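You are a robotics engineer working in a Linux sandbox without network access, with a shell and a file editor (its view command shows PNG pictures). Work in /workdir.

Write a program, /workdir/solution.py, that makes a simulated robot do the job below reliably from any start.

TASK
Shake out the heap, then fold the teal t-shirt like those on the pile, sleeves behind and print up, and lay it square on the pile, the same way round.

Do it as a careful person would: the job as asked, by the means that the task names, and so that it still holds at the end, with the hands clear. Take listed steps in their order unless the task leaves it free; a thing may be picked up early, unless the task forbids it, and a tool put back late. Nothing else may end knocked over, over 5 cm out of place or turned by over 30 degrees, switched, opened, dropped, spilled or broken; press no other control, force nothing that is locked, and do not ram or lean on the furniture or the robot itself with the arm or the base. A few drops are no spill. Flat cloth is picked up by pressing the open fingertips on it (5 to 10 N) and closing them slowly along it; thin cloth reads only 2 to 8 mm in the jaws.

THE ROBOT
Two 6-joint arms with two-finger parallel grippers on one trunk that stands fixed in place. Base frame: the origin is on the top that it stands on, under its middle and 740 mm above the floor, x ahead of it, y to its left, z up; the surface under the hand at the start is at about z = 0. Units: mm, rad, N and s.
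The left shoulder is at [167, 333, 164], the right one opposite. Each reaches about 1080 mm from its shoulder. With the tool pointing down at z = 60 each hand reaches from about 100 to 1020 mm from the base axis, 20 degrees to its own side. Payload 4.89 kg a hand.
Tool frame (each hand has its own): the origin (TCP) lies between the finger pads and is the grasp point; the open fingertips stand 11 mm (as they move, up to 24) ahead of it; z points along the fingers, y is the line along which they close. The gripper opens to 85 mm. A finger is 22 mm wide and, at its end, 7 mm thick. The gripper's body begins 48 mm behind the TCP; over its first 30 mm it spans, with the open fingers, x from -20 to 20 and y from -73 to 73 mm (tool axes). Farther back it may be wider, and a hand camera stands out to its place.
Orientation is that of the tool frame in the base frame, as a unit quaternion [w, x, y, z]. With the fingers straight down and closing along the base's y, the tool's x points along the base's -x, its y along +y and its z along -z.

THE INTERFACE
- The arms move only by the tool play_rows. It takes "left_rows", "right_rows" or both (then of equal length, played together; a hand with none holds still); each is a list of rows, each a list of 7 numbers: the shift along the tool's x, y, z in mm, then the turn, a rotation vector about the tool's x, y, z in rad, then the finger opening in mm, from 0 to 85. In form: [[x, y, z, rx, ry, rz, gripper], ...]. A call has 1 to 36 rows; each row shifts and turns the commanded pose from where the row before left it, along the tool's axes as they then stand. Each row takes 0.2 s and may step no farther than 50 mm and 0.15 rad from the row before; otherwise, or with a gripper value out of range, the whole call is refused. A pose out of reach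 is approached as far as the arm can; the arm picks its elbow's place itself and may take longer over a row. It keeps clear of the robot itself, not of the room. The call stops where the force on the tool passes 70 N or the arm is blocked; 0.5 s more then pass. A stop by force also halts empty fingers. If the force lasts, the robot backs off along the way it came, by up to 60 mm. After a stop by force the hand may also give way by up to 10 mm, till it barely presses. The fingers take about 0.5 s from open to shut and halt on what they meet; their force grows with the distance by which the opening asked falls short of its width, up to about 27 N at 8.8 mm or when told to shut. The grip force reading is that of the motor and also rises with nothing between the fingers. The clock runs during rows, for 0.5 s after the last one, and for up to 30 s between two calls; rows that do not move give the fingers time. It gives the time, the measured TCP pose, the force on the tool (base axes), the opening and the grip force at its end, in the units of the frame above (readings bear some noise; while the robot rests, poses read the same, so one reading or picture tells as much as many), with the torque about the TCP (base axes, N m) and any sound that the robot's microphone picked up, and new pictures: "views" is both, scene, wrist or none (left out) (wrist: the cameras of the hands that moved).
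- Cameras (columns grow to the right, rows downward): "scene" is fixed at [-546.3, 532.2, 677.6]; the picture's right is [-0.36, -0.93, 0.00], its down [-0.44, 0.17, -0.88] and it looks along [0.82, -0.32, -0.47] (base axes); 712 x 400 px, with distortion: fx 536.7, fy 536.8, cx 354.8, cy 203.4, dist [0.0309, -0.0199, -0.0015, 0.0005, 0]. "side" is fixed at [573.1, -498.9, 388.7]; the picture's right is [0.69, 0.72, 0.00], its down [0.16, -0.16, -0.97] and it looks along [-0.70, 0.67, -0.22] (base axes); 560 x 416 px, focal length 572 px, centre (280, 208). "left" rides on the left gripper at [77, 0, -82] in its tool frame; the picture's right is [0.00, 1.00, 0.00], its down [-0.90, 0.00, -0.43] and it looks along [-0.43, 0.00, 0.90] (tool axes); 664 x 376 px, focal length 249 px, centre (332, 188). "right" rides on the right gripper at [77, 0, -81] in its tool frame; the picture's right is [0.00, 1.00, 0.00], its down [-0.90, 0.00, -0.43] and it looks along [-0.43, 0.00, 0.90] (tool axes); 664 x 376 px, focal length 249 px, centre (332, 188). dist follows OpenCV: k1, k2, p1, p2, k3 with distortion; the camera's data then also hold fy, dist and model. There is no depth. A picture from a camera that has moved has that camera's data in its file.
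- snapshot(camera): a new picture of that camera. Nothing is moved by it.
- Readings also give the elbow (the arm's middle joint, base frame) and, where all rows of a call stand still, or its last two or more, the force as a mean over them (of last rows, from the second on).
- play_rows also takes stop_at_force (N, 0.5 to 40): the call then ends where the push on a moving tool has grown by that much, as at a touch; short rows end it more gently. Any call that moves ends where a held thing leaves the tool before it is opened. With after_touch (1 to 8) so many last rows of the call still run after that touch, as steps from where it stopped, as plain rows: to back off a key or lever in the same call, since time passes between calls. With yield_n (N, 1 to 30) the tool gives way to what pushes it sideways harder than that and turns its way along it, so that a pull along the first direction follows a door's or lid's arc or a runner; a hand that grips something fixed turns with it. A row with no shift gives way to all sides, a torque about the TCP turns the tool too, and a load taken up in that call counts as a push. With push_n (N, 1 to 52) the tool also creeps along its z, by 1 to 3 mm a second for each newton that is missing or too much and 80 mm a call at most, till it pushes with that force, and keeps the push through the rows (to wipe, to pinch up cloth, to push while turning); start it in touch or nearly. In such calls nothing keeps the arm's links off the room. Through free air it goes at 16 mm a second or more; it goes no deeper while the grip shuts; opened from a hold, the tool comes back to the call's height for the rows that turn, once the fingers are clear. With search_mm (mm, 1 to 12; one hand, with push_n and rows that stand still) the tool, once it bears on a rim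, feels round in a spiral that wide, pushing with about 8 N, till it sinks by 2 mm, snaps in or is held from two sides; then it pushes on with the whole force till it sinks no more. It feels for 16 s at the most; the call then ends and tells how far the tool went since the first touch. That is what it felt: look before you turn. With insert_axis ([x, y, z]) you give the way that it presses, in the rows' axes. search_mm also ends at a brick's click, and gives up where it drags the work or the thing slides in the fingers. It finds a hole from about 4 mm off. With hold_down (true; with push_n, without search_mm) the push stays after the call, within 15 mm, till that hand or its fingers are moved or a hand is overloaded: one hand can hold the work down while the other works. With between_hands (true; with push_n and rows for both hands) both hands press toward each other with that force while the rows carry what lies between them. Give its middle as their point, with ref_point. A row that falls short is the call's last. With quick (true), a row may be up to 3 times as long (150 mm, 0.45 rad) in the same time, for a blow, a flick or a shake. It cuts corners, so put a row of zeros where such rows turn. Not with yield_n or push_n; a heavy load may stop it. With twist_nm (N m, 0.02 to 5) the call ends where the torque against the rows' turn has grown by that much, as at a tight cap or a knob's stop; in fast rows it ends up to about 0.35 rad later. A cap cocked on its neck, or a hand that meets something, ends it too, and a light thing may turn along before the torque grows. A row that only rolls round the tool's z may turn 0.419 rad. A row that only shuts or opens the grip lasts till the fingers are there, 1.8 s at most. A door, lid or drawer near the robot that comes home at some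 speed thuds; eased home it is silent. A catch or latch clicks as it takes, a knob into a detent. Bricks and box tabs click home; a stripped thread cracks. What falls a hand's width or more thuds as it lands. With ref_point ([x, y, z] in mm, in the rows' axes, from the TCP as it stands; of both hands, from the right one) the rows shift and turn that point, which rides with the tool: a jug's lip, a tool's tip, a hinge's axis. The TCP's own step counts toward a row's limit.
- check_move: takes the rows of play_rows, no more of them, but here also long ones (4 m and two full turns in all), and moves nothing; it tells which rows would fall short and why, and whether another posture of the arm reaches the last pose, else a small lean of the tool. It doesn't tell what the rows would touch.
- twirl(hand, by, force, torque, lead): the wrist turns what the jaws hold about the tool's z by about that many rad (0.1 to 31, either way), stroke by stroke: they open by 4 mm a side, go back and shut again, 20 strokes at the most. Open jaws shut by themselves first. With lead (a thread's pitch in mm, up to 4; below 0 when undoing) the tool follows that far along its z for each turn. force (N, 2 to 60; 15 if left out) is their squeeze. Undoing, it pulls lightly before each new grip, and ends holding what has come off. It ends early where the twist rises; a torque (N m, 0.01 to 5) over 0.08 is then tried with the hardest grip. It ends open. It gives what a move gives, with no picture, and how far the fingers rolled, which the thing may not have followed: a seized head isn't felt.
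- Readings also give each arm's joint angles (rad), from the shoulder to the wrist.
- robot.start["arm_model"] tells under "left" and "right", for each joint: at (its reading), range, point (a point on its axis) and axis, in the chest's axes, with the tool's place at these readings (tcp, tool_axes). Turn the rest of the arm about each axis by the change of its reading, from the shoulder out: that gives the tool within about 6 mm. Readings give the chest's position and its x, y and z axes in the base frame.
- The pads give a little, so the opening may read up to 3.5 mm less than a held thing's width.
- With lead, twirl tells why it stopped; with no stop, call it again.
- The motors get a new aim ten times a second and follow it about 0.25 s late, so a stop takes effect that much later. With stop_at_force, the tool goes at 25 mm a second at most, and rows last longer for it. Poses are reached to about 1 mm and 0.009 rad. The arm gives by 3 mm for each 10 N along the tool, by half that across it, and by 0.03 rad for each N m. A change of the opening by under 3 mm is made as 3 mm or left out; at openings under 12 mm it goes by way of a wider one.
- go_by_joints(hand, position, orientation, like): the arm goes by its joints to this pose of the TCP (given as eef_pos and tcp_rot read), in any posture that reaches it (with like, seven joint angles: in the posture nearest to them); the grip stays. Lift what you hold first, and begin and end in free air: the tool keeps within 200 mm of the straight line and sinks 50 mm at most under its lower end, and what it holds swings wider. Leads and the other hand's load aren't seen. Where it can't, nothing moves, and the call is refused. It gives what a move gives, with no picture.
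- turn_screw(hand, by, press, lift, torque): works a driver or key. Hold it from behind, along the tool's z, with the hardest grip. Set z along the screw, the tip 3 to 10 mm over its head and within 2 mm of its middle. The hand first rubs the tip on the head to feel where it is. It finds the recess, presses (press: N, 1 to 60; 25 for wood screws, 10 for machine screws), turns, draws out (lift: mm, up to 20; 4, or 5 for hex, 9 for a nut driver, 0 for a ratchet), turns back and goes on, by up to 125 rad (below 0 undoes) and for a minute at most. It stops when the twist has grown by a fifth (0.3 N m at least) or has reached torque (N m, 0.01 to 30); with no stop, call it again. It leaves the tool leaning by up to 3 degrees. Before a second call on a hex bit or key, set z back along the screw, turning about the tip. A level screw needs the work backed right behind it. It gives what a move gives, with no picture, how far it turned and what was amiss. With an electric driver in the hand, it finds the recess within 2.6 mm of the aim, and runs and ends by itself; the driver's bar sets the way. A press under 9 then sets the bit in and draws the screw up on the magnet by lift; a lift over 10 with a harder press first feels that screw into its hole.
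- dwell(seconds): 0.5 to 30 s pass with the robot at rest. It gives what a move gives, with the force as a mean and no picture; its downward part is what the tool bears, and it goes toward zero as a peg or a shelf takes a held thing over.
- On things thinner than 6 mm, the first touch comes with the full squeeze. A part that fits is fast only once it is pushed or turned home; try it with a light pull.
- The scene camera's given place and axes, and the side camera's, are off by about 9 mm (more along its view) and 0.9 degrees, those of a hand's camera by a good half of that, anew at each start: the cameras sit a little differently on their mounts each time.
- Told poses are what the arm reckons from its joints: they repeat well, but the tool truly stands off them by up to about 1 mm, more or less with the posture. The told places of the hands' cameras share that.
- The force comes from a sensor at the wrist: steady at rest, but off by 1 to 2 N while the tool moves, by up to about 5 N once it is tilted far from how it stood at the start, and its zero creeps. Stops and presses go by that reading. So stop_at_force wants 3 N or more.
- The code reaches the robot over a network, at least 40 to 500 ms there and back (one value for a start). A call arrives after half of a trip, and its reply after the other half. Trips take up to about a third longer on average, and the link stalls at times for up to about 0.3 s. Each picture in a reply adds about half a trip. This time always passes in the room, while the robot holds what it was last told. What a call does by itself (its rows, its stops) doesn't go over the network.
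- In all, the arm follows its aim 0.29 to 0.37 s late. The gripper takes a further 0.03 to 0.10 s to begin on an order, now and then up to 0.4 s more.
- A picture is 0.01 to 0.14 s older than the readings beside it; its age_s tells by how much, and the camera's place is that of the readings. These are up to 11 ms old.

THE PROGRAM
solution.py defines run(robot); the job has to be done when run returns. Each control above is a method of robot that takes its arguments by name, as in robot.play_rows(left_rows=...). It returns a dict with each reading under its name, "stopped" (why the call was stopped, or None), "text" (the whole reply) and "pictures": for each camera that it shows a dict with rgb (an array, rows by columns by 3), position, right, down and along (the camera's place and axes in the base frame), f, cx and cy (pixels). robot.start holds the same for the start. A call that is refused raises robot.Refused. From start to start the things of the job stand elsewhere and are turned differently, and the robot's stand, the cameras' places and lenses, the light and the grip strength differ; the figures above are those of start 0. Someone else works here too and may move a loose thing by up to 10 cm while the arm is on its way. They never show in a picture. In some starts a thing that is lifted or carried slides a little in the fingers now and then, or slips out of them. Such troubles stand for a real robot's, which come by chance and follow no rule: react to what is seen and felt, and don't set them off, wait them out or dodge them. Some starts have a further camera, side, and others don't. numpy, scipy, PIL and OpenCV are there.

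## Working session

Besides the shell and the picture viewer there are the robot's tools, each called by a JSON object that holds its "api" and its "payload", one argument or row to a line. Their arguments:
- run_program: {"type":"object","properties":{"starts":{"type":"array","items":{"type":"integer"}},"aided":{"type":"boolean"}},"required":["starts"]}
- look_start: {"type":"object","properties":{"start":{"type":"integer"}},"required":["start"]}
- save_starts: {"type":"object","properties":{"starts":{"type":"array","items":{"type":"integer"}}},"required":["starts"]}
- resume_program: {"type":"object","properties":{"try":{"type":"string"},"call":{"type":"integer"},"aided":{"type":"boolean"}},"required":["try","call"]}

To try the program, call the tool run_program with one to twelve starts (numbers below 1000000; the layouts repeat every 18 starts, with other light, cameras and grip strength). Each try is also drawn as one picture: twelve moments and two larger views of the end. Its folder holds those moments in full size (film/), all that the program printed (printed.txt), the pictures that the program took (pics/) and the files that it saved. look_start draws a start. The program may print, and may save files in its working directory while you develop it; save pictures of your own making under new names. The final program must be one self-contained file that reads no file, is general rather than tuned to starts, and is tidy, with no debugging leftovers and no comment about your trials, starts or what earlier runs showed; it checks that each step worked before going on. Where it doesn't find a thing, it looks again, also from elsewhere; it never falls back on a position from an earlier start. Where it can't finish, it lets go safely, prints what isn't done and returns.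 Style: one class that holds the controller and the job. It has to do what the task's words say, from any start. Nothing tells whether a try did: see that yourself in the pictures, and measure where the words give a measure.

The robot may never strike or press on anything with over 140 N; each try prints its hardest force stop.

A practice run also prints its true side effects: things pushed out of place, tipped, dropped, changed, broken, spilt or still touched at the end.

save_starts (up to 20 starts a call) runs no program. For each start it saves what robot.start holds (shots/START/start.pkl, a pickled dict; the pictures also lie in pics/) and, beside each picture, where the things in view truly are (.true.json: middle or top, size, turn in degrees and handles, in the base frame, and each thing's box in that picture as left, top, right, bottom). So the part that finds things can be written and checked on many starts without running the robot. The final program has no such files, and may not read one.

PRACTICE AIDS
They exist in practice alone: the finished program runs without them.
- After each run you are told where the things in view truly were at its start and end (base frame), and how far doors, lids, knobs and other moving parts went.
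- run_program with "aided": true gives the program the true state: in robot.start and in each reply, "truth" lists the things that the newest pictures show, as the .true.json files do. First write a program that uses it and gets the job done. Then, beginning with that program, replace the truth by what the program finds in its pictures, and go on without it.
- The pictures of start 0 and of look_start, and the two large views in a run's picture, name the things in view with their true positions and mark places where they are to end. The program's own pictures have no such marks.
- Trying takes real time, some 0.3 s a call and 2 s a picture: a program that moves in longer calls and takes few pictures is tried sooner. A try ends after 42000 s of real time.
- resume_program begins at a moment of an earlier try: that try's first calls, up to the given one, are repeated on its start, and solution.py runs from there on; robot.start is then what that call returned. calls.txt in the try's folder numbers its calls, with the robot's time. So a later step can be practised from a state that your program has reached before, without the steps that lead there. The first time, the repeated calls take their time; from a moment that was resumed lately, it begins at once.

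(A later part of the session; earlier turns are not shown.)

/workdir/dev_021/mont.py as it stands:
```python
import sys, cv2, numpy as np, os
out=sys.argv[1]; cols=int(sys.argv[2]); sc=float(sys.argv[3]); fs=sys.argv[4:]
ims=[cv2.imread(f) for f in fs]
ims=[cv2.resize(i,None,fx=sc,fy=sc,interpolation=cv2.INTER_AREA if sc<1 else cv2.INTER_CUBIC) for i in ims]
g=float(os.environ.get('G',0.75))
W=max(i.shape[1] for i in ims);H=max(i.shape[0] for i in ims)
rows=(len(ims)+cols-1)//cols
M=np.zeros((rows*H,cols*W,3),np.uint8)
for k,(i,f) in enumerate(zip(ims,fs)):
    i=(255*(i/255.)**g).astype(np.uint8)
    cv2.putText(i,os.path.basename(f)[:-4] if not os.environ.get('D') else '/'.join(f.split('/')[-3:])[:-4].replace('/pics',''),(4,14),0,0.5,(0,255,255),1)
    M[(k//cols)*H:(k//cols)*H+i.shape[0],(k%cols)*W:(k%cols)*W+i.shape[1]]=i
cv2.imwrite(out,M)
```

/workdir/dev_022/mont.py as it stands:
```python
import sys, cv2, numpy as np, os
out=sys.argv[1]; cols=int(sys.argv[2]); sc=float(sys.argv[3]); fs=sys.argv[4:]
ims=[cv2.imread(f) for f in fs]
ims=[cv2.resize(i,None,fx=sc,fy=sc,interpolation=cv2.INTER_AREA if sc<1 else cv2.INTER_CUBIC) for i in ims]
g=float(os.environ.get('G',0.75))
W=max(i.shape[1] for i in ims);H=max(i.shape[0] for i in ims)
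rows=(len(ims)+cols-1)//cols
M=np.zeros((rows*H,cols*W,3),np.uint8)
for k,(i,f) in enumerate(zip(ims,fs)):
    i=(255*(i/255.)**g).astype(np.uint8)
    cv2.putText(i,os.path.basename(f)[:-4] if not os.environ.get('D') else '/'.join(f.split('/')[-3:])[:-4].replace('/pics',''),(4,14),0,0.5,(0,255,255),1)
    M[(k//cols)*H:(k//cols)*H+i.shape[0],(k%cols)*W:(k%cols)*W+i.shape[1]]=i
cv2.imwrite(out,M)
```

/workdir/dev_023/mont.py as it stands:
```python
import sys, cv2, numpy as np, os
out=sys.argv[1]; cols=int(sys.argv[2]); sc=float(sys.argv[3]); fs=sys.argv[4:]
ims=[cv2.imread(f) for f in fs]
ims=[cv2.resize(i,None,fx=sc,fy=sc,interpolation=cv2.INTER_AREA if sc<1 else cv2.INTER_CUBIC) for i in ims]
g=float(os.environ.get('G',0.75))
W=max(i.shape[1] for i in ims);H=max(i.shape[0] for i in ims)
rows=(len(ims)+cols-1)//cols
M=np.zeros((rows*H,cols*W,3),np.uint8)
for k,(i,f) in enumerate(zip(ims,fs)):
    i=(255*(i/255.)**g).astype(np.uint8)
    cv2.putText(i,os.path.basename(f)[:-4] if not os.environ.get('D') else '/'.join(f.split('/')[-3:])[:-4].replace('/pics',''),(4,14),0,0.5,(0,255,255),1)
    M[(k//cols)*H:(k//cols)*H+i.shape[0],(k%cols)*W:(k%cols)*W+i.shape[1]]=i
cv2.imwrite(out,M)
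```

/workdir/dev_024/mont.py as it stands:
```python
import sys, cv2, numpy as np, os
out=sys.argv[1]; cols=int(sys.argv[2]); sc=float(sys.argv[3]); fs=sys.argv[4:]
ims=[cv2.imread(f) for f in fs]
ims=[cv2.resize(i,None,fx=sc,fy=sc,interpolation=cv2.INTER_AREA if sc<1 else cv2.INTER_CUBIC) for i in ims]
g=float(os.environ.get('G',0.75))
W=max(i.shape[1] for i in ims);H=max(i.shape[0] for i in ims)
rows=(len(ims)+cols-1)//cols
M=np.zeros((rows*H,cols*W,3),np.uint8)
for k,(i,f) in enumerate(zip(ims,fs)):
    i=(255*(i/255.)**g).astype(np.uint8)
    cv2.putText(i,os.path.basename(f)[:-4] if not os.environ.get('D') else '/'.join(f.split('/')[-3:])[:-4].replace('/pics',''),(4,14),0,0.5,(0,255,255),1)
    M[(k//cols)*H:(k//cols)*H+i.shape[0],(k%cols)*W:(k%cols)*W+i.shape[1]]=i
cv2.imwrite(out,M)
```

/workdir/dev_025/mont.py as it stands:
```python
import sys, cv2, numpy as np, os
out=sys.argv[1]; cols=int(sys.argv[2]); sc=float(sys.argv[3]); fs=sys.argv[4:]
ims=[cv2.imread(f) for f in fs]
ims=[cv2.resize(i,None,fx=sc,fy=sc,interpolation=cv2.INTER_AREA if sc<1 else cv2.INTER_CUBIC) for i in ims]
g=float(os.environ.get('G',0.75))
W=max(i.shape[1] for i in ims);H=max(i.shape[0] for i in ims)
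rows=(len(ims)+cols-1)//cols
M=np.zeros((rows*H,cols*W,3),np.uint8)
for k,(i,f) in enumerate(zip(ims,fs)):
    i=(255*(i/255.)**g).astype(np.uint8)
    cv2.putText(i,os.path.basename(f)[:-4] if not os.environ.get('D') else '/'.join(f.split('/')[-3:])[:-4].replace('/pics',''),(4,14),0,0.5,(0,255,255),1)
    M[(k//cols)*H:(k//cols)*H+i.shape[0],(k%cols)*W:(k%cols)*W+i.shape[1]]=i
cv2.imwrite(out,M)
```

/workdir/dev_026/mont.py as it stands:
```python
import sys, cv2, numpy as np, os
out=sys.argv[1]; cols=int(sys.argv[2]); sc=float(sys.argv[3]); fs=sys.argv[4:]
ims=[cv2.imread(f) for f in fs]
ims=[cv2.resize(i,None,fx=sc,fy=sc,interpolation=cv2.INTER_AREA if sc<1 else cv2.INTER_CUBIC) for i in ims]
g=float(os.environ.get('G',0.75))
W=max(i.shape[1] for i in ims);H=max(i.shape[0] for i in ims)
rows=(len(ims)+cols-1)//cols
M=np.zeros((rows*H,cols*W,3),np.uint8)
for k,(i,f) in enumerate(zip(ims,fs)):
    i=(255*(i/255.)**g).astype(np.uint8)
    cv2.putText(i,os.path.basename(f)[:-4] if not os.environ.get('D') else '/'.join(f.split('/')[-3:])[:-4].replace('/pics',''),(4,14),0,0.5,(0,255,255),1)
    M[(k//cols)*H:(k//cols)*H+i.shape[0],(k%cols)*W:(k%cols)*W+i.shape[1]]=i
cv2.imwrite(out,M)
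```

```bash
cd /workdir; grep -nE '^(>>|dump|TROUBLE|pile|run|NOT|PINCH|LEAN|placing|END|block|misfit|edges|flap)' runs/026_start111/log.txt | cut -c1-200 | uniq -c -f1 | cut -c9- | sed -n 30,200p; U1=520 RES=2 COLS=5 python3 dev/sh.py 026:111:8,9,10,11
```

```text
169:run 376 of 365  w0 t70 z43,80
180:dump 7 cuffs
185:misfit [] 49984.0 31384.0 136.0
186:flap (True, [[151.0, 73.0], [152.0, -127.0], [258.0, 70.0], [249.0, -131.0]]) up False
187:>> unfold
188:PINCH ('left', [352, 237, 0, 59, 0, 0, 0]) ('right', [241, 70, 0, 59, 0, 0, 0])
203:dump 8 unfold
208:misfit [] 5748.0 1256.0 356.0
209:misfit [] 4488.0 704.0 208.0
212:>> fold_side
213:PINCH ('left', [353, 389, 0, -29, 5, -3, 0]) ('right', [579, 190, 0, -29, 0, 0, 0])
228:dump 9 fold
230:misfit ['left'] 2460.0 676.0 196.0
231:edges [106, 102, 99, 102, 98] [-149, -259, -177, -175, -168]
232:misfit ['left'] 2460.0 676.0 196.0
233:edges [106, 102, 99, 102, 98] [-149, -259, -177, -175, -168]
235:>> fold_side
236:PINCH ('right', [89, 16, 0, 151, -11, 6, 0]) ('left', [437, -65, 0, -29, 0, 0, 0])
247:NOT PERMITTED
263:dump 10 fold
265:misfit ['left', 'right'] 252.0 252.0 0.0
266:edges [109, 103, 99, 102, 98] [-102, -103, -101, -98, -93]
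267:misfit ['left', 'right'] 252.0 252.0 0.0
268:edges [109, 103, 99, 102, 98] [-102, -103, -101, -98, -93]
269:>> fold_half
270:NOT PERMITTED
271:PINCH ('left', [545, 127, 0, -119, 0, 0, 0]) ('right', [475, 4, 0, 61, 3, 5, 0])
286:dump 11 half
288:misfit ['left', 'right', 'length'] 3524.0 3524.0 124.0
289:edges [111, 106, 107] [-103, -103, -96]
290:block 232.4 205.6 1.0 [[-22.1, 30.5], [-12.1, -37.1], [78.5, 44.9], [89.2, -30.3]] [18.1, 1.3] 36.0
291:TROUBLE a fold has come out askew
296:placing rise 0.4 printed 0.99 fill 0.99 ext [-115.0, 116.0, -103.0, 102.0] mark [-75.1, 6.4] turn 0.0
301:dump 12 half!
305:>> draw_out
306:PINCH ('left', [81, 217, 0, 35, 29, 21, 0])
323:dump 13 shake
327:>> open_further
328:PINCH ('left', [524, 396, 0, 103, 0, 0, 0]) ('right', [606, -6, 0, 7, 0, 0, 0])
341:run 520 of 470  w0 t70 z43,43
348:dump 14 open
353:misfit [] 47812.0 27032.0 0.0
354:>> lay_by_cuffs
355:pile [322.8, -233.4] -26.6 229.6 202.9 58.2 wall 730.0 site [130.0, 256.0] -30.0 middle 188.6
356:PINCH ('right', [670, -50, 0, -39, 0, 0, 0]) ('left', [336, 306, 0, -40, 0, 0, 0])
367:run 400 of 365  w0 t70 z43,43
376:dump 15 cuffs
380:>> open_further
381:PINCH ('right', [172, 49, 0, 32, 0, 0, 0]) ('left', [247, 398, 0, -51, -15, 19, 0])
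394:run 519 of 470  w0 t70 z43,43
401:dump 16 open
406:misfit [] 17500.0 10352.0 0.0
407:flap None up False
408:>> lay_by_cuffs
409:PINCH ('left', [233, 76, 0, 22, 0, 0, 0]) ('right', [708, 5, 0, -11, 35, -7, 0])
422:run 416 of 365  w0 t70 z80,43
431:dump 17 cuffs
436:misfit [] 44912.0 28808.0 0.0
437:flap (True, [[136.0, 85.0], [134.0, -115.0], [248.0, 81.0], [241.0, -120.0]]) up True
438:>> unfold
439:PINCH ('right', [491, 94, 0, 90, 0, 0, 0]) ('left', [497, 295, 0, -90, 0, 0, 0])
452:dump 18 unfold
457:misfit [] 3500.0 276.0 0.0
458:flap None up True
459:>> lay_by_cuffs
460:pile [322.8, -233.4] -26.6 229.6 202.9 58.2 wall 730.0 site [130.0, 256.0] -30.0 middle 188.6
461:PINCH ('right', [601, -52, 0, 95, 0, 0, 0]) ('left', [606, 435, 0, 74, 0, 0, 0])
476:run 376 of 365  w0 t69 z43,80
487:dump 19 cuffs
492:misfit [] 46752.0 29776.0 72.0
493:flap (True, [[141.0, 109.0], [139.0, -91.0], [243.0, 109.0], [239.0, -91.0]]) up False
494:>> unfold
495:PINCH ('left', [346, 239, 0, 59, 0, 0, 0]) ('right', [239, 70, 0, 59, 0, 0, 0])
502:TROUBLE the fingers hold no cloth
511:dump 20 unfold!
516:misfit [] 46292.0 29028.0 88.0
517:flap (True, [[137.0, 108.0], [137.0, -92.0], [244.0, 110.0], [239.0, -90.0]]) up False
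518:>> unfold
519:PINCH ('left', [344, 241, 0, 58, 0, 0, 0]) ('right', [234, 74, 0, 58, 0, 0, 0])
526:TROUBLE the fingers hold no cloth
535:dump 21 unfold!
540:misfit [] 44788.0 28060.0 92.0
541:flap (True, [[131.0, 104.0], [135.0, -96.0], [233.0, 108.0], [233.0, -92.0]]) up False
542:>> unfold
543:NOT PERMITTED
544:PINCH ('left', [327, 251, 0, -123, 0, 0, 0]) ('right', [215, 85, 0, 57, 0, 0, 0])
551:TROUBLE the fingers hold no cloth
560:dump 22 unfold!
565:misfit [] 44592.0 28144.0 0.0
566:flap (True, [[130.0, 103.0], [135.0, -97.0], [228.0, 109.0], [227.0, -91.0]]) up False
567:>> lay_by_cuffs
568:pile [322.8, -233.4] -26.6 229.6 202.9 58.2 wall 730.0 site [130.0, 212.0] -20.0 middle 188.6
569:PINCH ('right', [66, -8, 0, 201, -34, -13, 0]) ('left', [353, 423, 0, 72, 0, 0, 0])
576:TROUBLE something lies under the fingers
583:dump 23 cuffs!
588:misfit [] 44784.0 28188.0 20.0
589:flap (True, [[131.0, 104.0], [136.0, -96.0], [231.0, 109.0], [233.0, -91.0]]) up False
590:>> lay_by_cuffs
591:pile [322.8, -233.4] -26.6 229.6 202.9 58.2 wall 730.0 site [130.0, 212.0] -20.0 middle 188.6
592:PINCH ('right', [66, -8, 0, 200, -34, -12, 0]) ('left', [353, 423, 0, 73, 0, 0, 0])
599:TROUBLE something lies under the fingers
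606:dump 24 cuffs!
611:misfit [] 45164.0 28356.0 4.0
612:flap (True, [[131.0, 104.0], [136.0, -96.0], [231.0, 109.0], [233.0, -91.0]]) up False
613:>> lay_by_cuffs
614:pile [322.8, -233.4] -26.6 229.6 202.9 58.2 wall 730.0 site [130.0, 256.0] -30.0 middle 188.6
615:>> lay_by_diagonal
616:PINCH ('left', [353, 423, 0, 73, 0, 0, 0]) ('right', [563, 153, 0, 17, 0, 0, 0])
629:run 519 of 470  w0 t70 z43,43
636:dump 25 diag
641:misfit [] 30372.0 20428.0 0.0
642:flap (True, [[113.0, 106.0], [88.0, -93.0], [179.0, 87.0], [144.0, -112.0]]) up False
643:>> lay_by_cuffs
644:pile [322.8, -233.4] -26.6 229.6 202.9 58.2 wall 730.0 site [130.0, 212.0] -20.0 middle 188.6
645:PINCH ('right', [196, 274, 0, 182, -36, -1, 0]) ('left', [676, 375, 0, 64, 11, 22, 0])
658:run 376 of 365  w0 t70 z43,80
669:dump 26 cuffs
674:misfit [] 36704.0 25248.0 0.0
675:flap (True, [[121.0, 100.0], [119.0, -100.0], [219.0, 99.0], [207.0, -101.0]]) up False
676:>> unfold
677:PINCH ('left', [359, 230, 0, 69, 0, 0, 0]) ('right', [277, 47, 0, 69, 0, 0, 0])
692:dump 27 unfold
697:misfit [] 1728.0 132.0 0.0
698:misfit [] 1776.0 132.0 0.0
701:>> fold_side
702:PINCH ('left', [342, 382, 0, -20, 0, 0, 0]) ('right', [620, 190, 0, -20, 0, 0, 0])
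717:dump 28 fold
719:misfit ['left'] 1132.0 180.0 0.0
720:edges [99, 100, 100, 99, 95] [-145, -262, -174, -175, -174]
721:misfit ['left'] 1132.0 180.0 0.0
722:edges [99, 100, 100, 99, 95] [-145, -262, -174, -175, -174]
724:>> fold_side
725:PINCH ('left', [183, -54, 0, -20, 0, 0, 0]) ('right', [521, -89, 0, -20, 0, 0, 0])
740:dump 29 fold
742:misfit ['left', 'right'] 84.0 84.0 0.0
743:edges [99, 100, 100, 99, 96] [-100, -100, -100, -100, -96]
744:misfit ['left', 'right'] 84.0 84.0 0.0
745:edges [99, 100, 100, 99, 96] [-100, -100, -100, -100, -96]
746:>> fold_half
747:PINCH ('left', [594, 118, 0, -110, 0, 0, 0]) ('right', [547, -21, 0, 70, 0, 0, 0])
762:dump 30 half
764:misfit ['left', 'right', 'length'] 1004.0 1004.0 740.0
765:edges [115, 114, 112] [-104, -99, -90]
766:block 239.3 211.3 1.0 [[-17.3, 64.5], [7.3, -69.0], [92.0, 32.6], [103.1, -36.8]] [11.8, -1.6] 37.0
769:placing rise -0.4 printed 1.00 fill 0.99 ext [-116.0, 116.0, -103.0, 102.0] mark [-76.2, 6.5] turn 0.0
770:misfit ['left', 'right', 'length'] 1004.0 1004.0 740.0
771:edges [115, 114, 112] [-104, -99, -90]
772:block 239.3 211.3 1.0 [[-17.3, 64.5], [7.3, -69.0], [92.0, 32.6], [103.1, -36.8]] [11.8, -1.6] 37.0
773:>> put_on_pile
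774:LEAN -20
775:PINCH ('left', [342, 223, 0, -110, 0, 0, 0]) ('right', [301, 73, 0, 70, 0, 0, 0])
786:run 218 of 203  w0 t45 z99,99
797:placing rise 22.3 printed 1.13 fill 0.97 ext [-112.0, 129.0, -120.0, 111.0] mark [-58.3, -1.6] turn -2.6
798:dump 31 end
802:END a top 90.0 corners [[113.1, -109.6], [120.7, 114.5], [-106.0, 93.9], [-112.3, -94.8]] [62.0, 60.0, 78.0, 77.0] hem [[133.3, 73.8], [120.7, -82.3]] neck [119.9, -11.2] 68.0
```

```bash
cd /workdir; sed -n '236,262p;495,503p;519,527p;544,552p;569,577p' runs/026_start111/log.txt | grep -v '^   T' | cut -c1-330; grep -h -B3 "hold no cloth" runs/02[346]_start*/log.txt | grep '^#' | grep -oE ' g[0-9.]+' | paste - - | tr '\n' ';'
```

```text
PINCH ('right', [89, 16, 0, 151, -11, 6, 0]) ('left', [437, -65, 0, -29, 0, 0, 0])
#122 t=205.0 w=2946  l:[430,-80,24.1,-28.9,0.8,1.3] F[-0.5,-0.7,0.4] M[0.09,-0.06,-0.01] g33.2 r:[80.3,1.7,26.1,151.1,-10.9,7.8] F[0.4,-0.1,0.4] M[0,0.04,-0.01] g33.2
#123 t=206.7 w=2964  l:[429.1,-79.7,0.9,-28.9,0.8,1.3] F[0.6,0.4,2.3] M[0.03,0,-0.03] g33.2 r:[81.4,2,3.1,151.2,-10.3,7.8] F[-0.2,-0.8,3.2] M[0.1,0.01,0.0] g33.5
#124 t=209.0 w=3002  l:[436.9,-66.4,2,-28.9,3.2,5.1] F[0.2,-1.6,5.1] M[0.06,-0.06,-0.02] g2.8 r:[88.4,15.7,3.9,150.8,-8.5,11.5] F[-1.2,-1.4,9.0] M[-0.06,0.03,0.0] g2.0
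#125 t=212.3 w=3066  l:[483.7,20.4,12.4,-29.5,-13.4,-19.0] F[0.8,-0.7,0.2] M[0.15,0.1,-0.04] g3.2 r:[223.9,261.9,13.8,149.6,-6.6,0.5] F[0.1,-0.7,-0.1] M[0.03,0.04,0.0] g2.0
#126 t=214.1 w=3089  l:[490.9,34.3,62.9,-29.4,-13.3,-18.9] F[0.9,-0.2,-0.4] M[0.03,0.12,-0.04] g29.1 r:[232,275.2,59.3,149.6,-6.6,0.5] F[0.2,0.1,-0.4] M[-0.01,0.03,-0.03] g28.1
NOT PERMITTED
NOT PERMITTED
NOT PERMITTED
NOT PERMITTED
NOT PERMITTED
NOT PERMITTED
NOT PERMITTED
NOT PERMITTED
NOT PERMITTED
NOT PERMITTED
NOT PERMITTED
NOT PERMITTED
#140 t=219.5 w=3101  l:[450.2,328.2,488.9,-0.2,-8.9,0.0] F[0.4,-0.8,-0.4] M[0.12,0.07,-0.01] g85.2 r:[450.3,47,489.1,-0.1,-9.1,0.2] F[0.4,-0.7,-0.4] M[0.1,0.07,-0.02] g85.2
#142 t=221.1 w=3104  l:[339.9,378.8,490.2,-0.1,-23.9,-0.2] F[1,-1.5,-0.7] M[0.23,0.18,-0.06] g85.2 r:[339.9,-0.8,490.3,-0.2,-24,0.2] F[0.6,-0.2,0.4] M[0.04,0.05,-0.05] g85.2
PINCH ('left', [346, 239, 0, 59, 0, 0, 0]) ('right', [239, 70, 0, 59, 0, 0, 0])
#256 t=414.7 w=5533  l:[355.4,230.4,28.2,58.7,-0.4,-0.1] F[0.5,-0.5,0.2] M[0.07,0.04,-0.02] g26.0 r:[250.1,61.9,26.6,58.6,-0.1,-0.3] F[0.1,0,0.0] M[0.02,0.01,0.0] g26.0
#257 t=416.4 w=5548  l:[356.3,232.2,4.2,58.6,-0.1,-0.3] F[-0.2,-1.5,4.2] M[0.11,0.03,0.0] g26.0 r:[251.9,63.2,4.1,58.6,0,0.0] F[0.5,-0.7,2.4] M[0.05,0.05,0.0] g26.0
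#258 t=418.7 w=5576  l:[347.5,239.1,4,58.7,0.5,0.1] F[1.4,0.1,5.2] M[0.05,0.02,-0.03] g0.0 r:[240.5,70.6,4,58.7,0.2,0.5] F[2.3,-0.9,6.7] M[0.12,0.01,-0.01] g2.8
TROUBLE the fingers hold no cloth
#259 t=420.0 w=5585  l:[346.1,239.2,13.6,58.7,0.5,0.1] F[0.2,-0.6,-0.3] M[0.1,0.04,-0.03] g40.0 r:[238.6,69.7,12.9,58.7,0.2,0.1] F[-0.2,-0.1,-0.7] M[0.05,-0.04,0.0] g40.0
PINCH ('left', [344, 241, 0, 58, 0, 0, 0]) ('right', [234, 74, 0, 58, 0, 0, 0])
#267 t=427.8 w=5596  l:[353.3,235.8,26.5,57.7,-0.3,0.2] F[0.4,-0.3,0.5] M[0.05,0.03,-0.01] g26.4 r:[244.4,65.6,26.6,58,-0,-0.2] F[0.5,0,-0.8] M[0,0.07,0.02] g26.0
#268 t=429.5 w=5603  l:[354.7,233.2,4.1,58.2,0.1,-0.1] F[0.5,0.8,3.2] M[0.01,0.05,-0.01] g26.4 r:[245.3,67.3,4.2,58.1,0.1,0.1] F[0.1,-0.2,2.1] M[-0.02,0.02,0.0] g26.0
#269 t=431.8 w=5636  l:[345.2,240.4,3.8,58.2,0.4,0.1] F[1.6,-0.6,5.5] M[0.04,0,-0.01] g0.0 r:[235,74,4,58,-0.2,0.0] F[2,-0.8,6.9] M[0.07,0.01,-0.02] g2.4
TROUBLE the fingers hold no cloth
#270 t=433.1 w=5650  l:[344.5,240.2,13.3,58.2,-0.1,0.1] F[-0.2,-0.3,-0.2] M[0.05,-0.04,-0.01] g40.0 r:[233.4,73.4,12.8,58,-0.2,0.0] F[-0.2,-0.5,-0.7] M[0.08,-0.03,-0.03] g40.4
PINCH ('left', [327, 251, 0, -123, 0, 0, 0]) ('right', [215, 85, 0, 57, 0, 0, 0])
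#280 t=441.5 w=5663  l:[336.7,246.1,27.6,-122.6,-0.6,0.3] F[0.1,-0.6,0.0] M[0.11,-0.02,0.0] g26.0 r:[227.8,76.8,26.9,57.2,0.4,-0.2] F[0.2,-0.6,0.1] M[0.11,0.03,0.02] g26.4
#281 t=443.2 w=5672  l:[338.8,244.1,3.9,-123.1,0.1,0.2] F[-0.5,0.6,4.2] M[0.12,0,0.0] g26.0 r:[227,78.5,3.8,57.2,-0.2,0.1] F[-0.3,-1.1,3.9] M[0.08,-0.01,0.02] g26.4
#282 t=445.5 w=5703  l:[327.5,250.6,3.8,-122.8,0.4,-0.4] F[0.6,-1.6,5.5] M[0.07,0.02,0.01] g0.0 r:[216.3,86,3.8,57.1,0.2,0.1] F[2.3,-0.4,6.4] M[0.08,0.08,-0.01] g4.4
TROUBLE the fingers hold no cloth
#283 t=446.8 w=5717  l:[327.1,250.9,13.3,-122.8,0.4,-0.4] F[0.2,-0.1,-0.5] M[0.03,0,0.0] g40.0 r:[215.1,85.4,12.9,57.1,0.2,0.1] F[-0.1,0,-0.2] M[0.02,-0.01,-0.01] g40.4
PINCH ('right', [66, -8, 0, 201, -34, -13, 0]) ('left', [353, 423, 0, 72, 0, 0, 0])
#291 t=455.9 w=5728  l:[353,422.5,76,72.2,-0.3,-0.4] F[0,-0.6,0.0] M[0.1,-0.02,0.0] g38.0 r:[65.4,-9.4,82.8,200.8,-33.9,-12.9] F[0.5,0.1,0.1] M[-0.02,0.03,-0.07] g38.4
#292 t=458.5 w=5730  l:[353,422.8,28.7,72.2,-0.1,0.2] F[0,0.2,0.6] M[-0.03,0,0.02] g38.0 r:[66.6,-8.2,41.6,200.5,-33.7,-12.7] F[0.6,-0.3,1.2] M[0.07,-0.05,-0.11] g38.4 right hand out of reach, approached as far as the arm can: row 9 (row 9: the arm would meet the robot's body; short by 5.0 mm and 0.0 rad)
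#293 t=459.4 w=5731  l:[353.1,423,24.9,72.2,-0.1,0.2] F[0,-0.3,0.6] M[0.05,-0.01,0.0] g38.0 r:[66.7,-8.2,41.8,200.5,-33.7,-12.7] F[0.7,-0.5,1.2] M[0.1,-0.03,-0.13] g38.4 right hand out of reach, approached as far as the arm can: row 1 (row 1: the arm would meet the robot's body; short by 5.0 mm and 0.0 rad)
TROUBLE something lies under the fingers
#294 t=460.9 w=5732  l:[352.2,422.2,159.7,72.2,0.1,0.3] F[0.1,-0.5,-0.6] M[0.07,0.01,0.01] g38.0 r:[131.7,16.3,138,200.5,-33.6,-12.7] F[0.2,-0.9,0.1] M[0.1,0,-0.17] g38.4
 g0.0	 g5.3; g0.0	 g2.6; g0.0	 g2.9; g4.0	 g0.0; g0.0	 g3.9; g0.0	 g3.1; g0.7	 g5.3; g0.0	 g4.4; g0.0	 g2.7; g0.3	 g3.7; g3.7	 g0.0; g0.0	 g2.8; g0.0	 g2.4; g0.0	 g4.4; g0.0	 g3.4; g1.6	 g0.0; g0.4	 g2.0;
```

View /workdir/tmp/m.png

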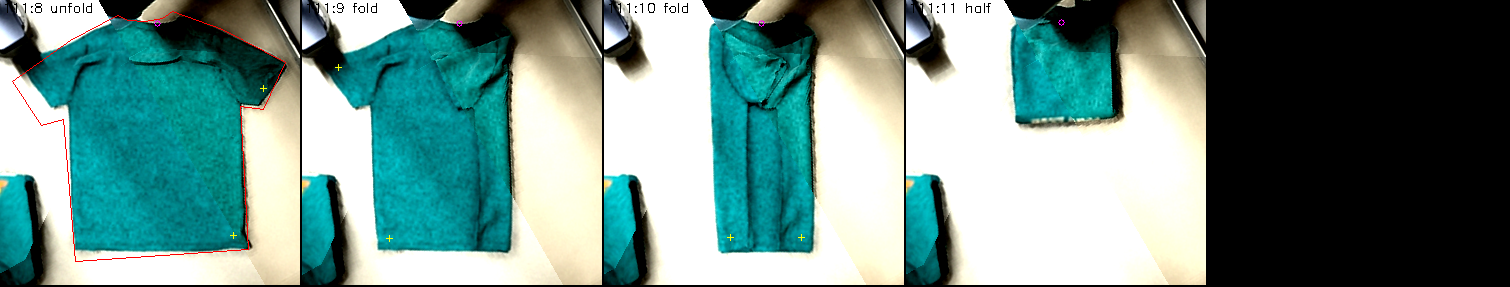

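```bash
cd /workdir; grep -E '^(>>|dump|TROUBLE|pile|run|NOT|LEAN|placing|END|block|misfit|flap)' runs/026_start108/log.txt | cut -c1-140 | sed 's/^pile.*site/site/; s/misfit \[\]/mf/' | tr '\n' '|' | sed 's/dump/\ndump/g'; echo; PAD=1 XR="(60,790)" YR="(-230,560)" python3 dev/looks.py tmp/m.png 8 3.4 runs/026_start108
```

```text
site [162.0, 136.0] -6.0 middle 161.3|
dump 1 |>> draw_out|
dump 2 shake|>> open_further|run 520 of 470  w0 t70 z43,43|
dump 3 open|>> open_further|run 520 of 470  w0 t70 z43,43|
dump 4 open|mf 54112.0 30288.0 8.0|flap None up False|>> lay_by_cuffs|run 407 of 365  w0 t70 z43,43|
dump 5 cuffs|>> open_further|run 518 of 470  w0 t70 z43,43|
dump 6 open|mf 14348.0 3608.0 0.0|flap None up False|>> lay_by_cuffs|run 418 of 365  w0 t70 z82,82|
dump 7 cuffs|mf 43156.0 27092.0 0.0|flap (True, [[137.0, 110.0], [120.0, -90.0], [213.0, 98.0], [214.0, -102.0]]) up True|>> unfold|
dump 8 unfold|mf 7868.0 2296.0 0.0|flap None up True|>> lay_by_cuffs|site [162.0, 136.0] -6.0 middle 161.3|run 390 of 365  w24 t0 z82,82|
dump 9 cuffs|mf 38648.0 22768.0 28.0|flap (True, [[126.0, 103.0], [123.0, -97.0], [214.0, 100.0], [208.0, -100.0]]) up False|>> unfold|
dump 10 unfold|mf 10136.0 3456.0 0.0|flap None up False|>> lay_by_cuffs|run 418 of 365  w0 t70 z82,82|
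dump 11 cuffs|mf 48624.0 30800.0 60.0|flap (True, [[139.0, 100.0], [144.0, -100.0], [257.0, 104.0], [252.0, -96.0]]) up False|>> lay_by_cuffs|site [162.0, 136.0] -6.0 middle 161.3|run 420 of 365  w0 t70 z43,43|
dump 12 cuffs|mf 21344.0 6452.0 60.0|flap (False, [[94.0, 98.0], [76.0, -102.0], [164.0, 83.0], [97.0, -117.0]]) up False|>> lay_by_cuffs|run 418 of 365  w0 t70 z82,82|
dump 13 cuffs|mf 49024.0 30984.0 188.0|flap (True, [[143.0, 102.0], [147.0, -98.0], [263.0, 104.0], [246.0, -96.0]]) up False|>> lay_by_cuffs|site [162.0, 136.0] -6.0 middle 161.3|run 419 of 365  w0 t70 z43,43|
dump 14 cuffs|mf 35448.0 18848.0 0.0|flap (False, [[121.0, 97.0], [132.0, -103.0], [188.0, 107.0], [206.0, -93.0]]) up False|>> lay_by_diagonal|run 519 of 470  w0 t70 z43,43|
dump 15 diag|mf 56100.0 39716.0 0.0|>> lay_by_cuffs|run 417 of 365  w0 t70 z82,82|
dump 16 cuffs|mf 39128.0 25808.0 0.0|flap (True, [[125.0, 119.0], [116.0, -81.0], [221.0, 113.0], [204.0, -86.0]]) up True|>> unfold|
dump 17 unfold|mf 4272.0 520.0 0.0|flap None up True|>> lay_by_cuffs|site [162.0, 136.0] -6.0 middle 161.3|run 376 of 365  w24 t1 z82,82|
dump 18 cuffs|mf 40292.0 22852.0 168.0|flap (True, [[126.0, 90.0], [127.0, -110.0], [219.0, 91.0], [217.0, -109.0]]) up False|>> unfold|
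dump 19 unfold|mf 5356.0 2784.0 0.0|flap None up False|>> lay_by_cuffs|>> lay_by_cuffs|>> lay_by_cuffs|>> lay_by_diagonal|run 519 of 470  w0 t70 z43,43|
dump 20 diag|mf 52904.0 37672.0 0.0|>> lay_by_cuffs|run 417 of 365  w0 t70 z82,82|
dump 21 cuffs|mf 39012.0 25876.0 0.0|flap (True, [[124.0, 114.0], [118.0, -86.0], [218.0, 110.0], [202.0, -90.0]]) up True|>> unfold|TROUBLE stopped in row 5 (left hand): the held thing left the tool; the commanded pose is now the measured one|
dump 22 unfold!|mf 32512.0 19808.0 8.0|flap (True, [[96.0, 116.0], [110.0, -84.0], [163.0, 130.0], [166.0, -70.0]]) up True|>> unfold|
dump 23 unfold|mf 13960.0 7136.0 0.0|flap None up True|>> lay_by_cuffs|site [162.0, 136.0] -6.0 middle 161.3|run 376 of 365  w24 t0 z82,82|
dump 24 cuffs|mf 40040.0 22332.0 396.0|flap (True, [[133.0, 89.0], [126.0, -112.0], [226.0, 81.0], [221.0, -119.0]]) up False|>> unfold|TROUBLE the fingers hold no cloth|
dump 25 unfold!|mf 31616.0 15856.0 248.0|flap None up False|>> lay_by_diagonal|run 520 of 470  w0 t70 z43,43|
dump 26 diag|mf 53256.0 37248.0 0.0|>> lay_by_cuffs|TROUBLE the fingers hold no cloth|
dump 27 cuffs!|>> open_further|run 520 of 470  w0 t70 z43,43|
dump 28 open|mf 48724.0 29168.0 0.0|>> lay_by_cuffs|run 418 of 365  w0 t70 z82,82|
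dump 29 cuffs|mf 41764.0 27120.0 8.0|flap (True, [[129.0, 100.0], [124.0, -100.0], [224.0, 95.0], [224.0, -105.0]]) up True|>> unfold|
dump 30 unfold|mf 3772.0 340.0 0.0|flap None up True|>> lay_by_cuffs|site [162.0, 136.0] -6.0 middle 161.3|run 390 of 365  w24 t0 z82,82|
dump 31 cuffs|mf 38840.0 22696.0 112.0|flap (True, [[128.0, 107.0], [122.0, -93.0], [217.0, 104.0], [211.0, -96.0]]) up False|>> unfold|
dump 32 unfold|mf 3548.0 1324.0 0.0|mf 2604.0 1016.0 0.0|mf 2604.0 1016.0 0.0|>> fold_side|
dump 33 fold|misfit ['left'] 1640.0 700.0 0.0|misfit ['left'] 1640.0 700.0 0.0|>> fold_side|
dump 34 fold|misfit ['left', 'right'] 824.0 824.0 0.0|misfit ['left', 'right'] 824.0 824.0 0.0|>> fold_half|
dump 35 half|misfit ['left', 'right', 'length'] 2564.0 2564.0 192.0|block 235.3 200.0 1.0 [[-15.3, 42.6], [-17.8, -38.1], [87.6, 49.5], [130.6, 70.2]] [15.2, 11.7] 34.0|placing rise -0.5 printed 1.00 fill 0.99 ext [-114.0, 115.0, -101.0, 101.0] mark [-72.8, 5.1] turn 0.1|misfit ['left', 'right', 'length'] 2564.0 2564.0 192.0|block 235.3 200.0 1.0 [[-15.3, 42.6], [-17.8, -38.1], [87.6, 49.5], [130.6, 70.2]] [15.2, 11.7] 34.0|>> put_on_pile|LEAN -5|run 218 of 203  w0 t45 z103,103|placing rise 25.0 printed 1.11 fill 0.99 ext [-113.0, 120.0, -103.0, 108.0] mark [-66.2, -0.1] turn 3.2|
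dump 36 end|END a top 98.0 corners [[-108.5, -100.2], [115.7, -92.4], [108.2, 109.4], [-116.4, 88.9]] [70.0, 64.0, 69.0, 79.0] hem [[117.8, 68.6], [120.|
```

View /workdir/tmp/m.png

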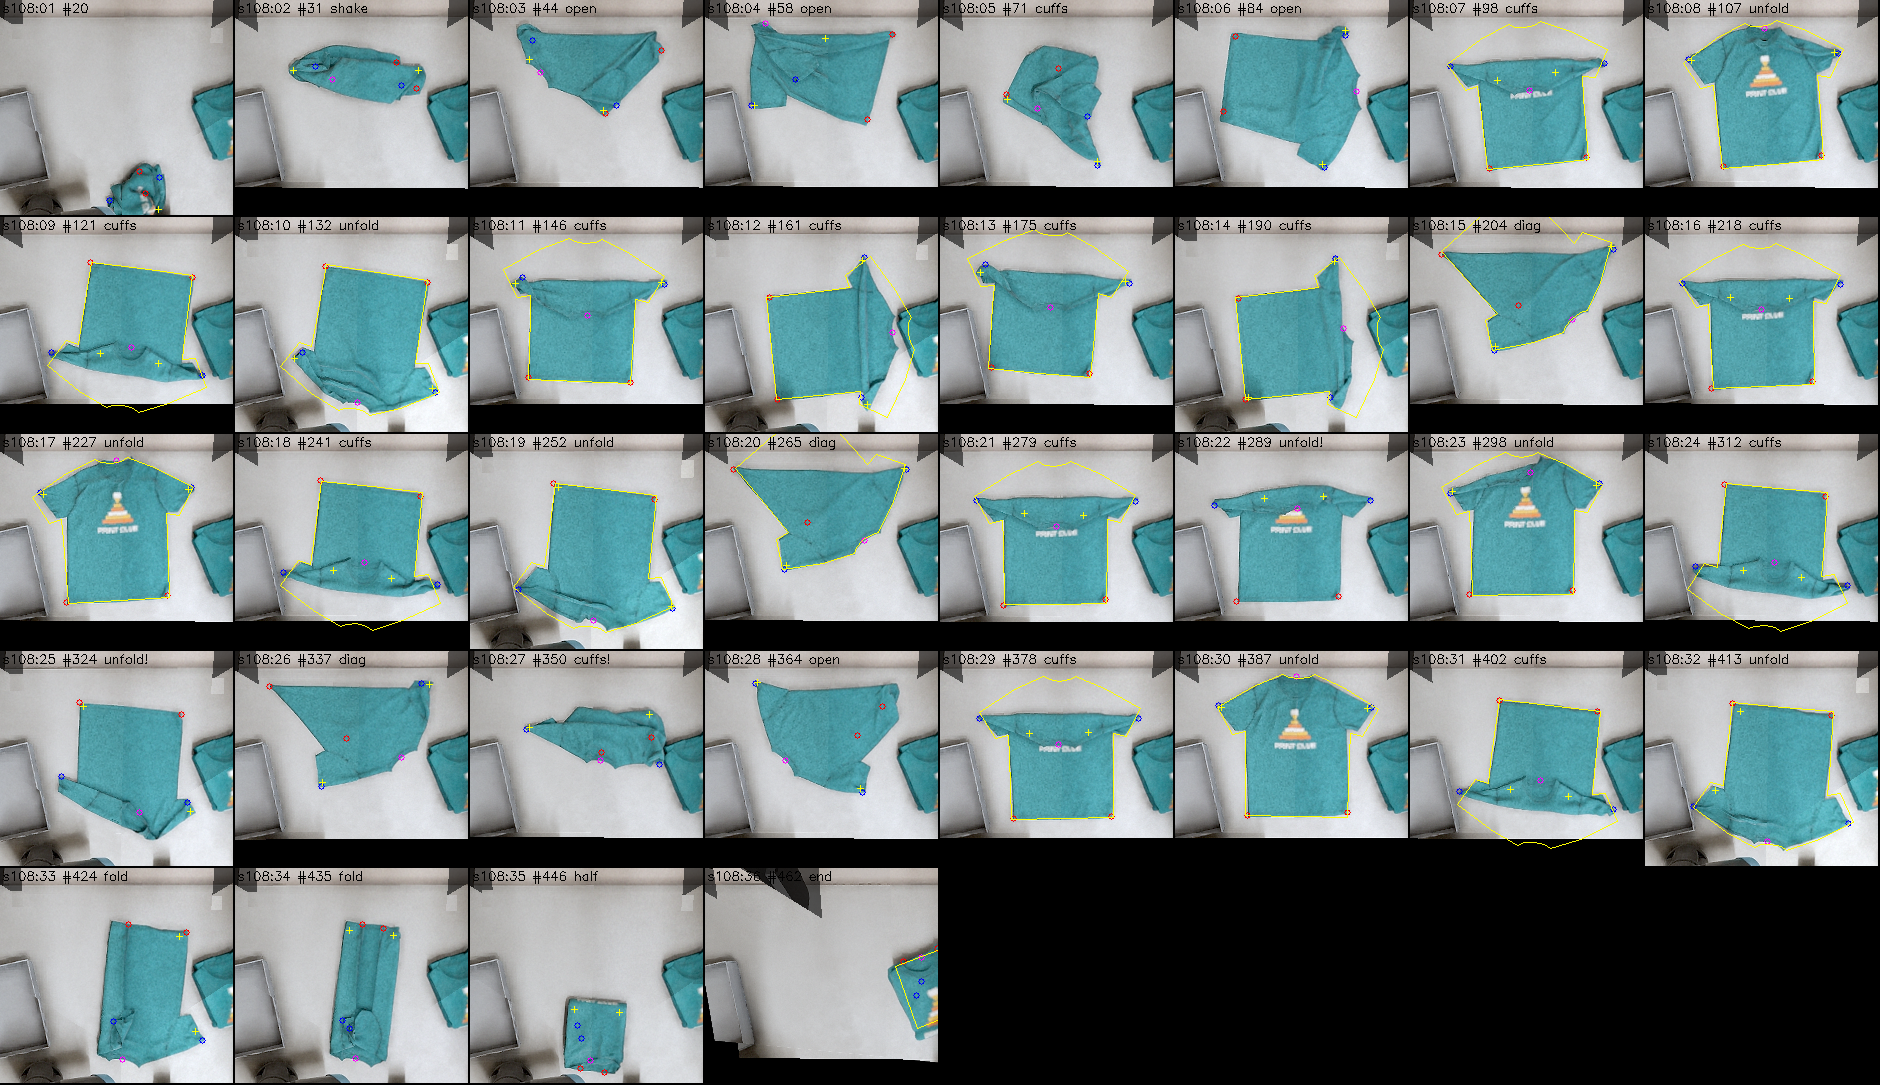

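```bash
cd /workdir; D=1 python3 dev/mont.py tmp/m.png 3 0.9 runs/026_start*/a_left.png; grep -h -E '^(END|LEAN)' runs/026_start*/log.txt | uniq | cut -c1-220
```

```text
LEAN -5
END a top 98.0 corners [[-108.5, -100.2], [115.7, -92.4], [108.2, 109.4], [-116.4, 88.9]] [70.0, 64.0, 69.0, 79.0] hem [[117.8, 68.6], [120.1, -56.7]] neck [109.8, 5.6] 67.0
LEAN 30
END a top 96.0 corners [[-120.0, -95.0], [101.0, -97.0], [90.0, 106.0], [-119.0, 92.0]] [92.0, 79.0, 77.0, 82.0] hem [[89.0, 82.0], [84.0, -77.0]] neck [104.0, 5.0] 64.0
LEAN -15
END a top 95.0 corners [[113.5, -101.3], [117.1, 110.3], [-103.8, 98.8], [-111.8, -95.3]] [75.0, 68.0, 75.0, 80.0] hem [[122.8, 70.7], [122.4, -57.8]] neck [116.7, 2.3] 68.0
LEAN -20
END a top 90.0 corners [[113.1, -109.6], [120.7, 114.5], [-106.0, 93.9], [-112.3, -94.8]] [62.0, 60.0, 78.0, 77.0] hem [[133.3, 73.8], [120.7, -82.3]] neck [119.9, -11.2] 68.0
LEAN 30
END a top 102.0 corners [[-109.2, -98.2], [109.1, -95.3], [104.2, 106.8], [-106.7, 99.4]] [86.0, 68.0, 71.0, 89.0] hem [[89.7, 67.8], [91.8, -59.3]] neck [118.1, 15.5] 60.0
LEAN 25
END a top 99.0 corners [[-117.3, -97.9], [98.7, -98.0], [89.8, 112.2], [-113.6, 95.1]] [81.0, 91.0, 79.0, 80.0] hem [[105.7, 54.9], [100.2, -73.1]] neck [106.8, 10.8] 76.0
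LEAN 30
END a top 108.0 corners [[97.5, -96.1], [83.0, 101.4], [-113.3, 97.1], [-117.6, -91.9]] [70.0, 64.0, 88.0, 81.0] hem [[92.6, 47.0], [70.8, -88.3]] neck [96.6, -0.8] 65.0
LEAN 30
END a top 92.0 corners [[119.2, -93.8], [95.5, 111.1], [-115.1, 80.5], [-112.0, -97.4]] [75.0, 76.0, 77.0, 84.0] hem [[109.8, 56.2], [110.7, -64.7]] neck [117.4, 9.3] 67.0
LEAN 20
END a top 92.0 corners [[-116.0, -96.0], [100.0, -107.0], [92.0, 98.0], [-119.0, 89.0]] [86.0, 77.0, 71.0, 78.0] hem [[103.0, 46.0], [110.0, -48.0]] neck [111.0, -1.0] 66.0
LEAN -20
END a top 98.0 corners [[117.7, -102.3], [124.8, 82.0], [-98.9, 102.7], [-112.1, -97.4]] [85.0, 82.0, 76.0, 77.0] hem [[118.9, 59.4], [114.3, -60.8]] neck [119.9, -10.9] 64.0
LEAN -5
END a top 106.0 corners [[-105.5, -98.4], [105.9, -98.2], [93.4, 110.5], [-107.2, 100.9]] [77.0, 83.0, 85.0, 78.0] hem [[117.0, 58.9], [103.6, -66.3]] neck [111.2, 13.8] 65.0
LEAN 30
END a top 98.0 corners [[-114.8, -98.0], [90.7, -92.0], [91.5, 99.2], [-120.9, 94.3]] [79.0, 87.0, 69.0, 81.0] hem [[109.7, 60.9], [101.3, -50.1]] neck [96.6, 16.4] 70.0
```

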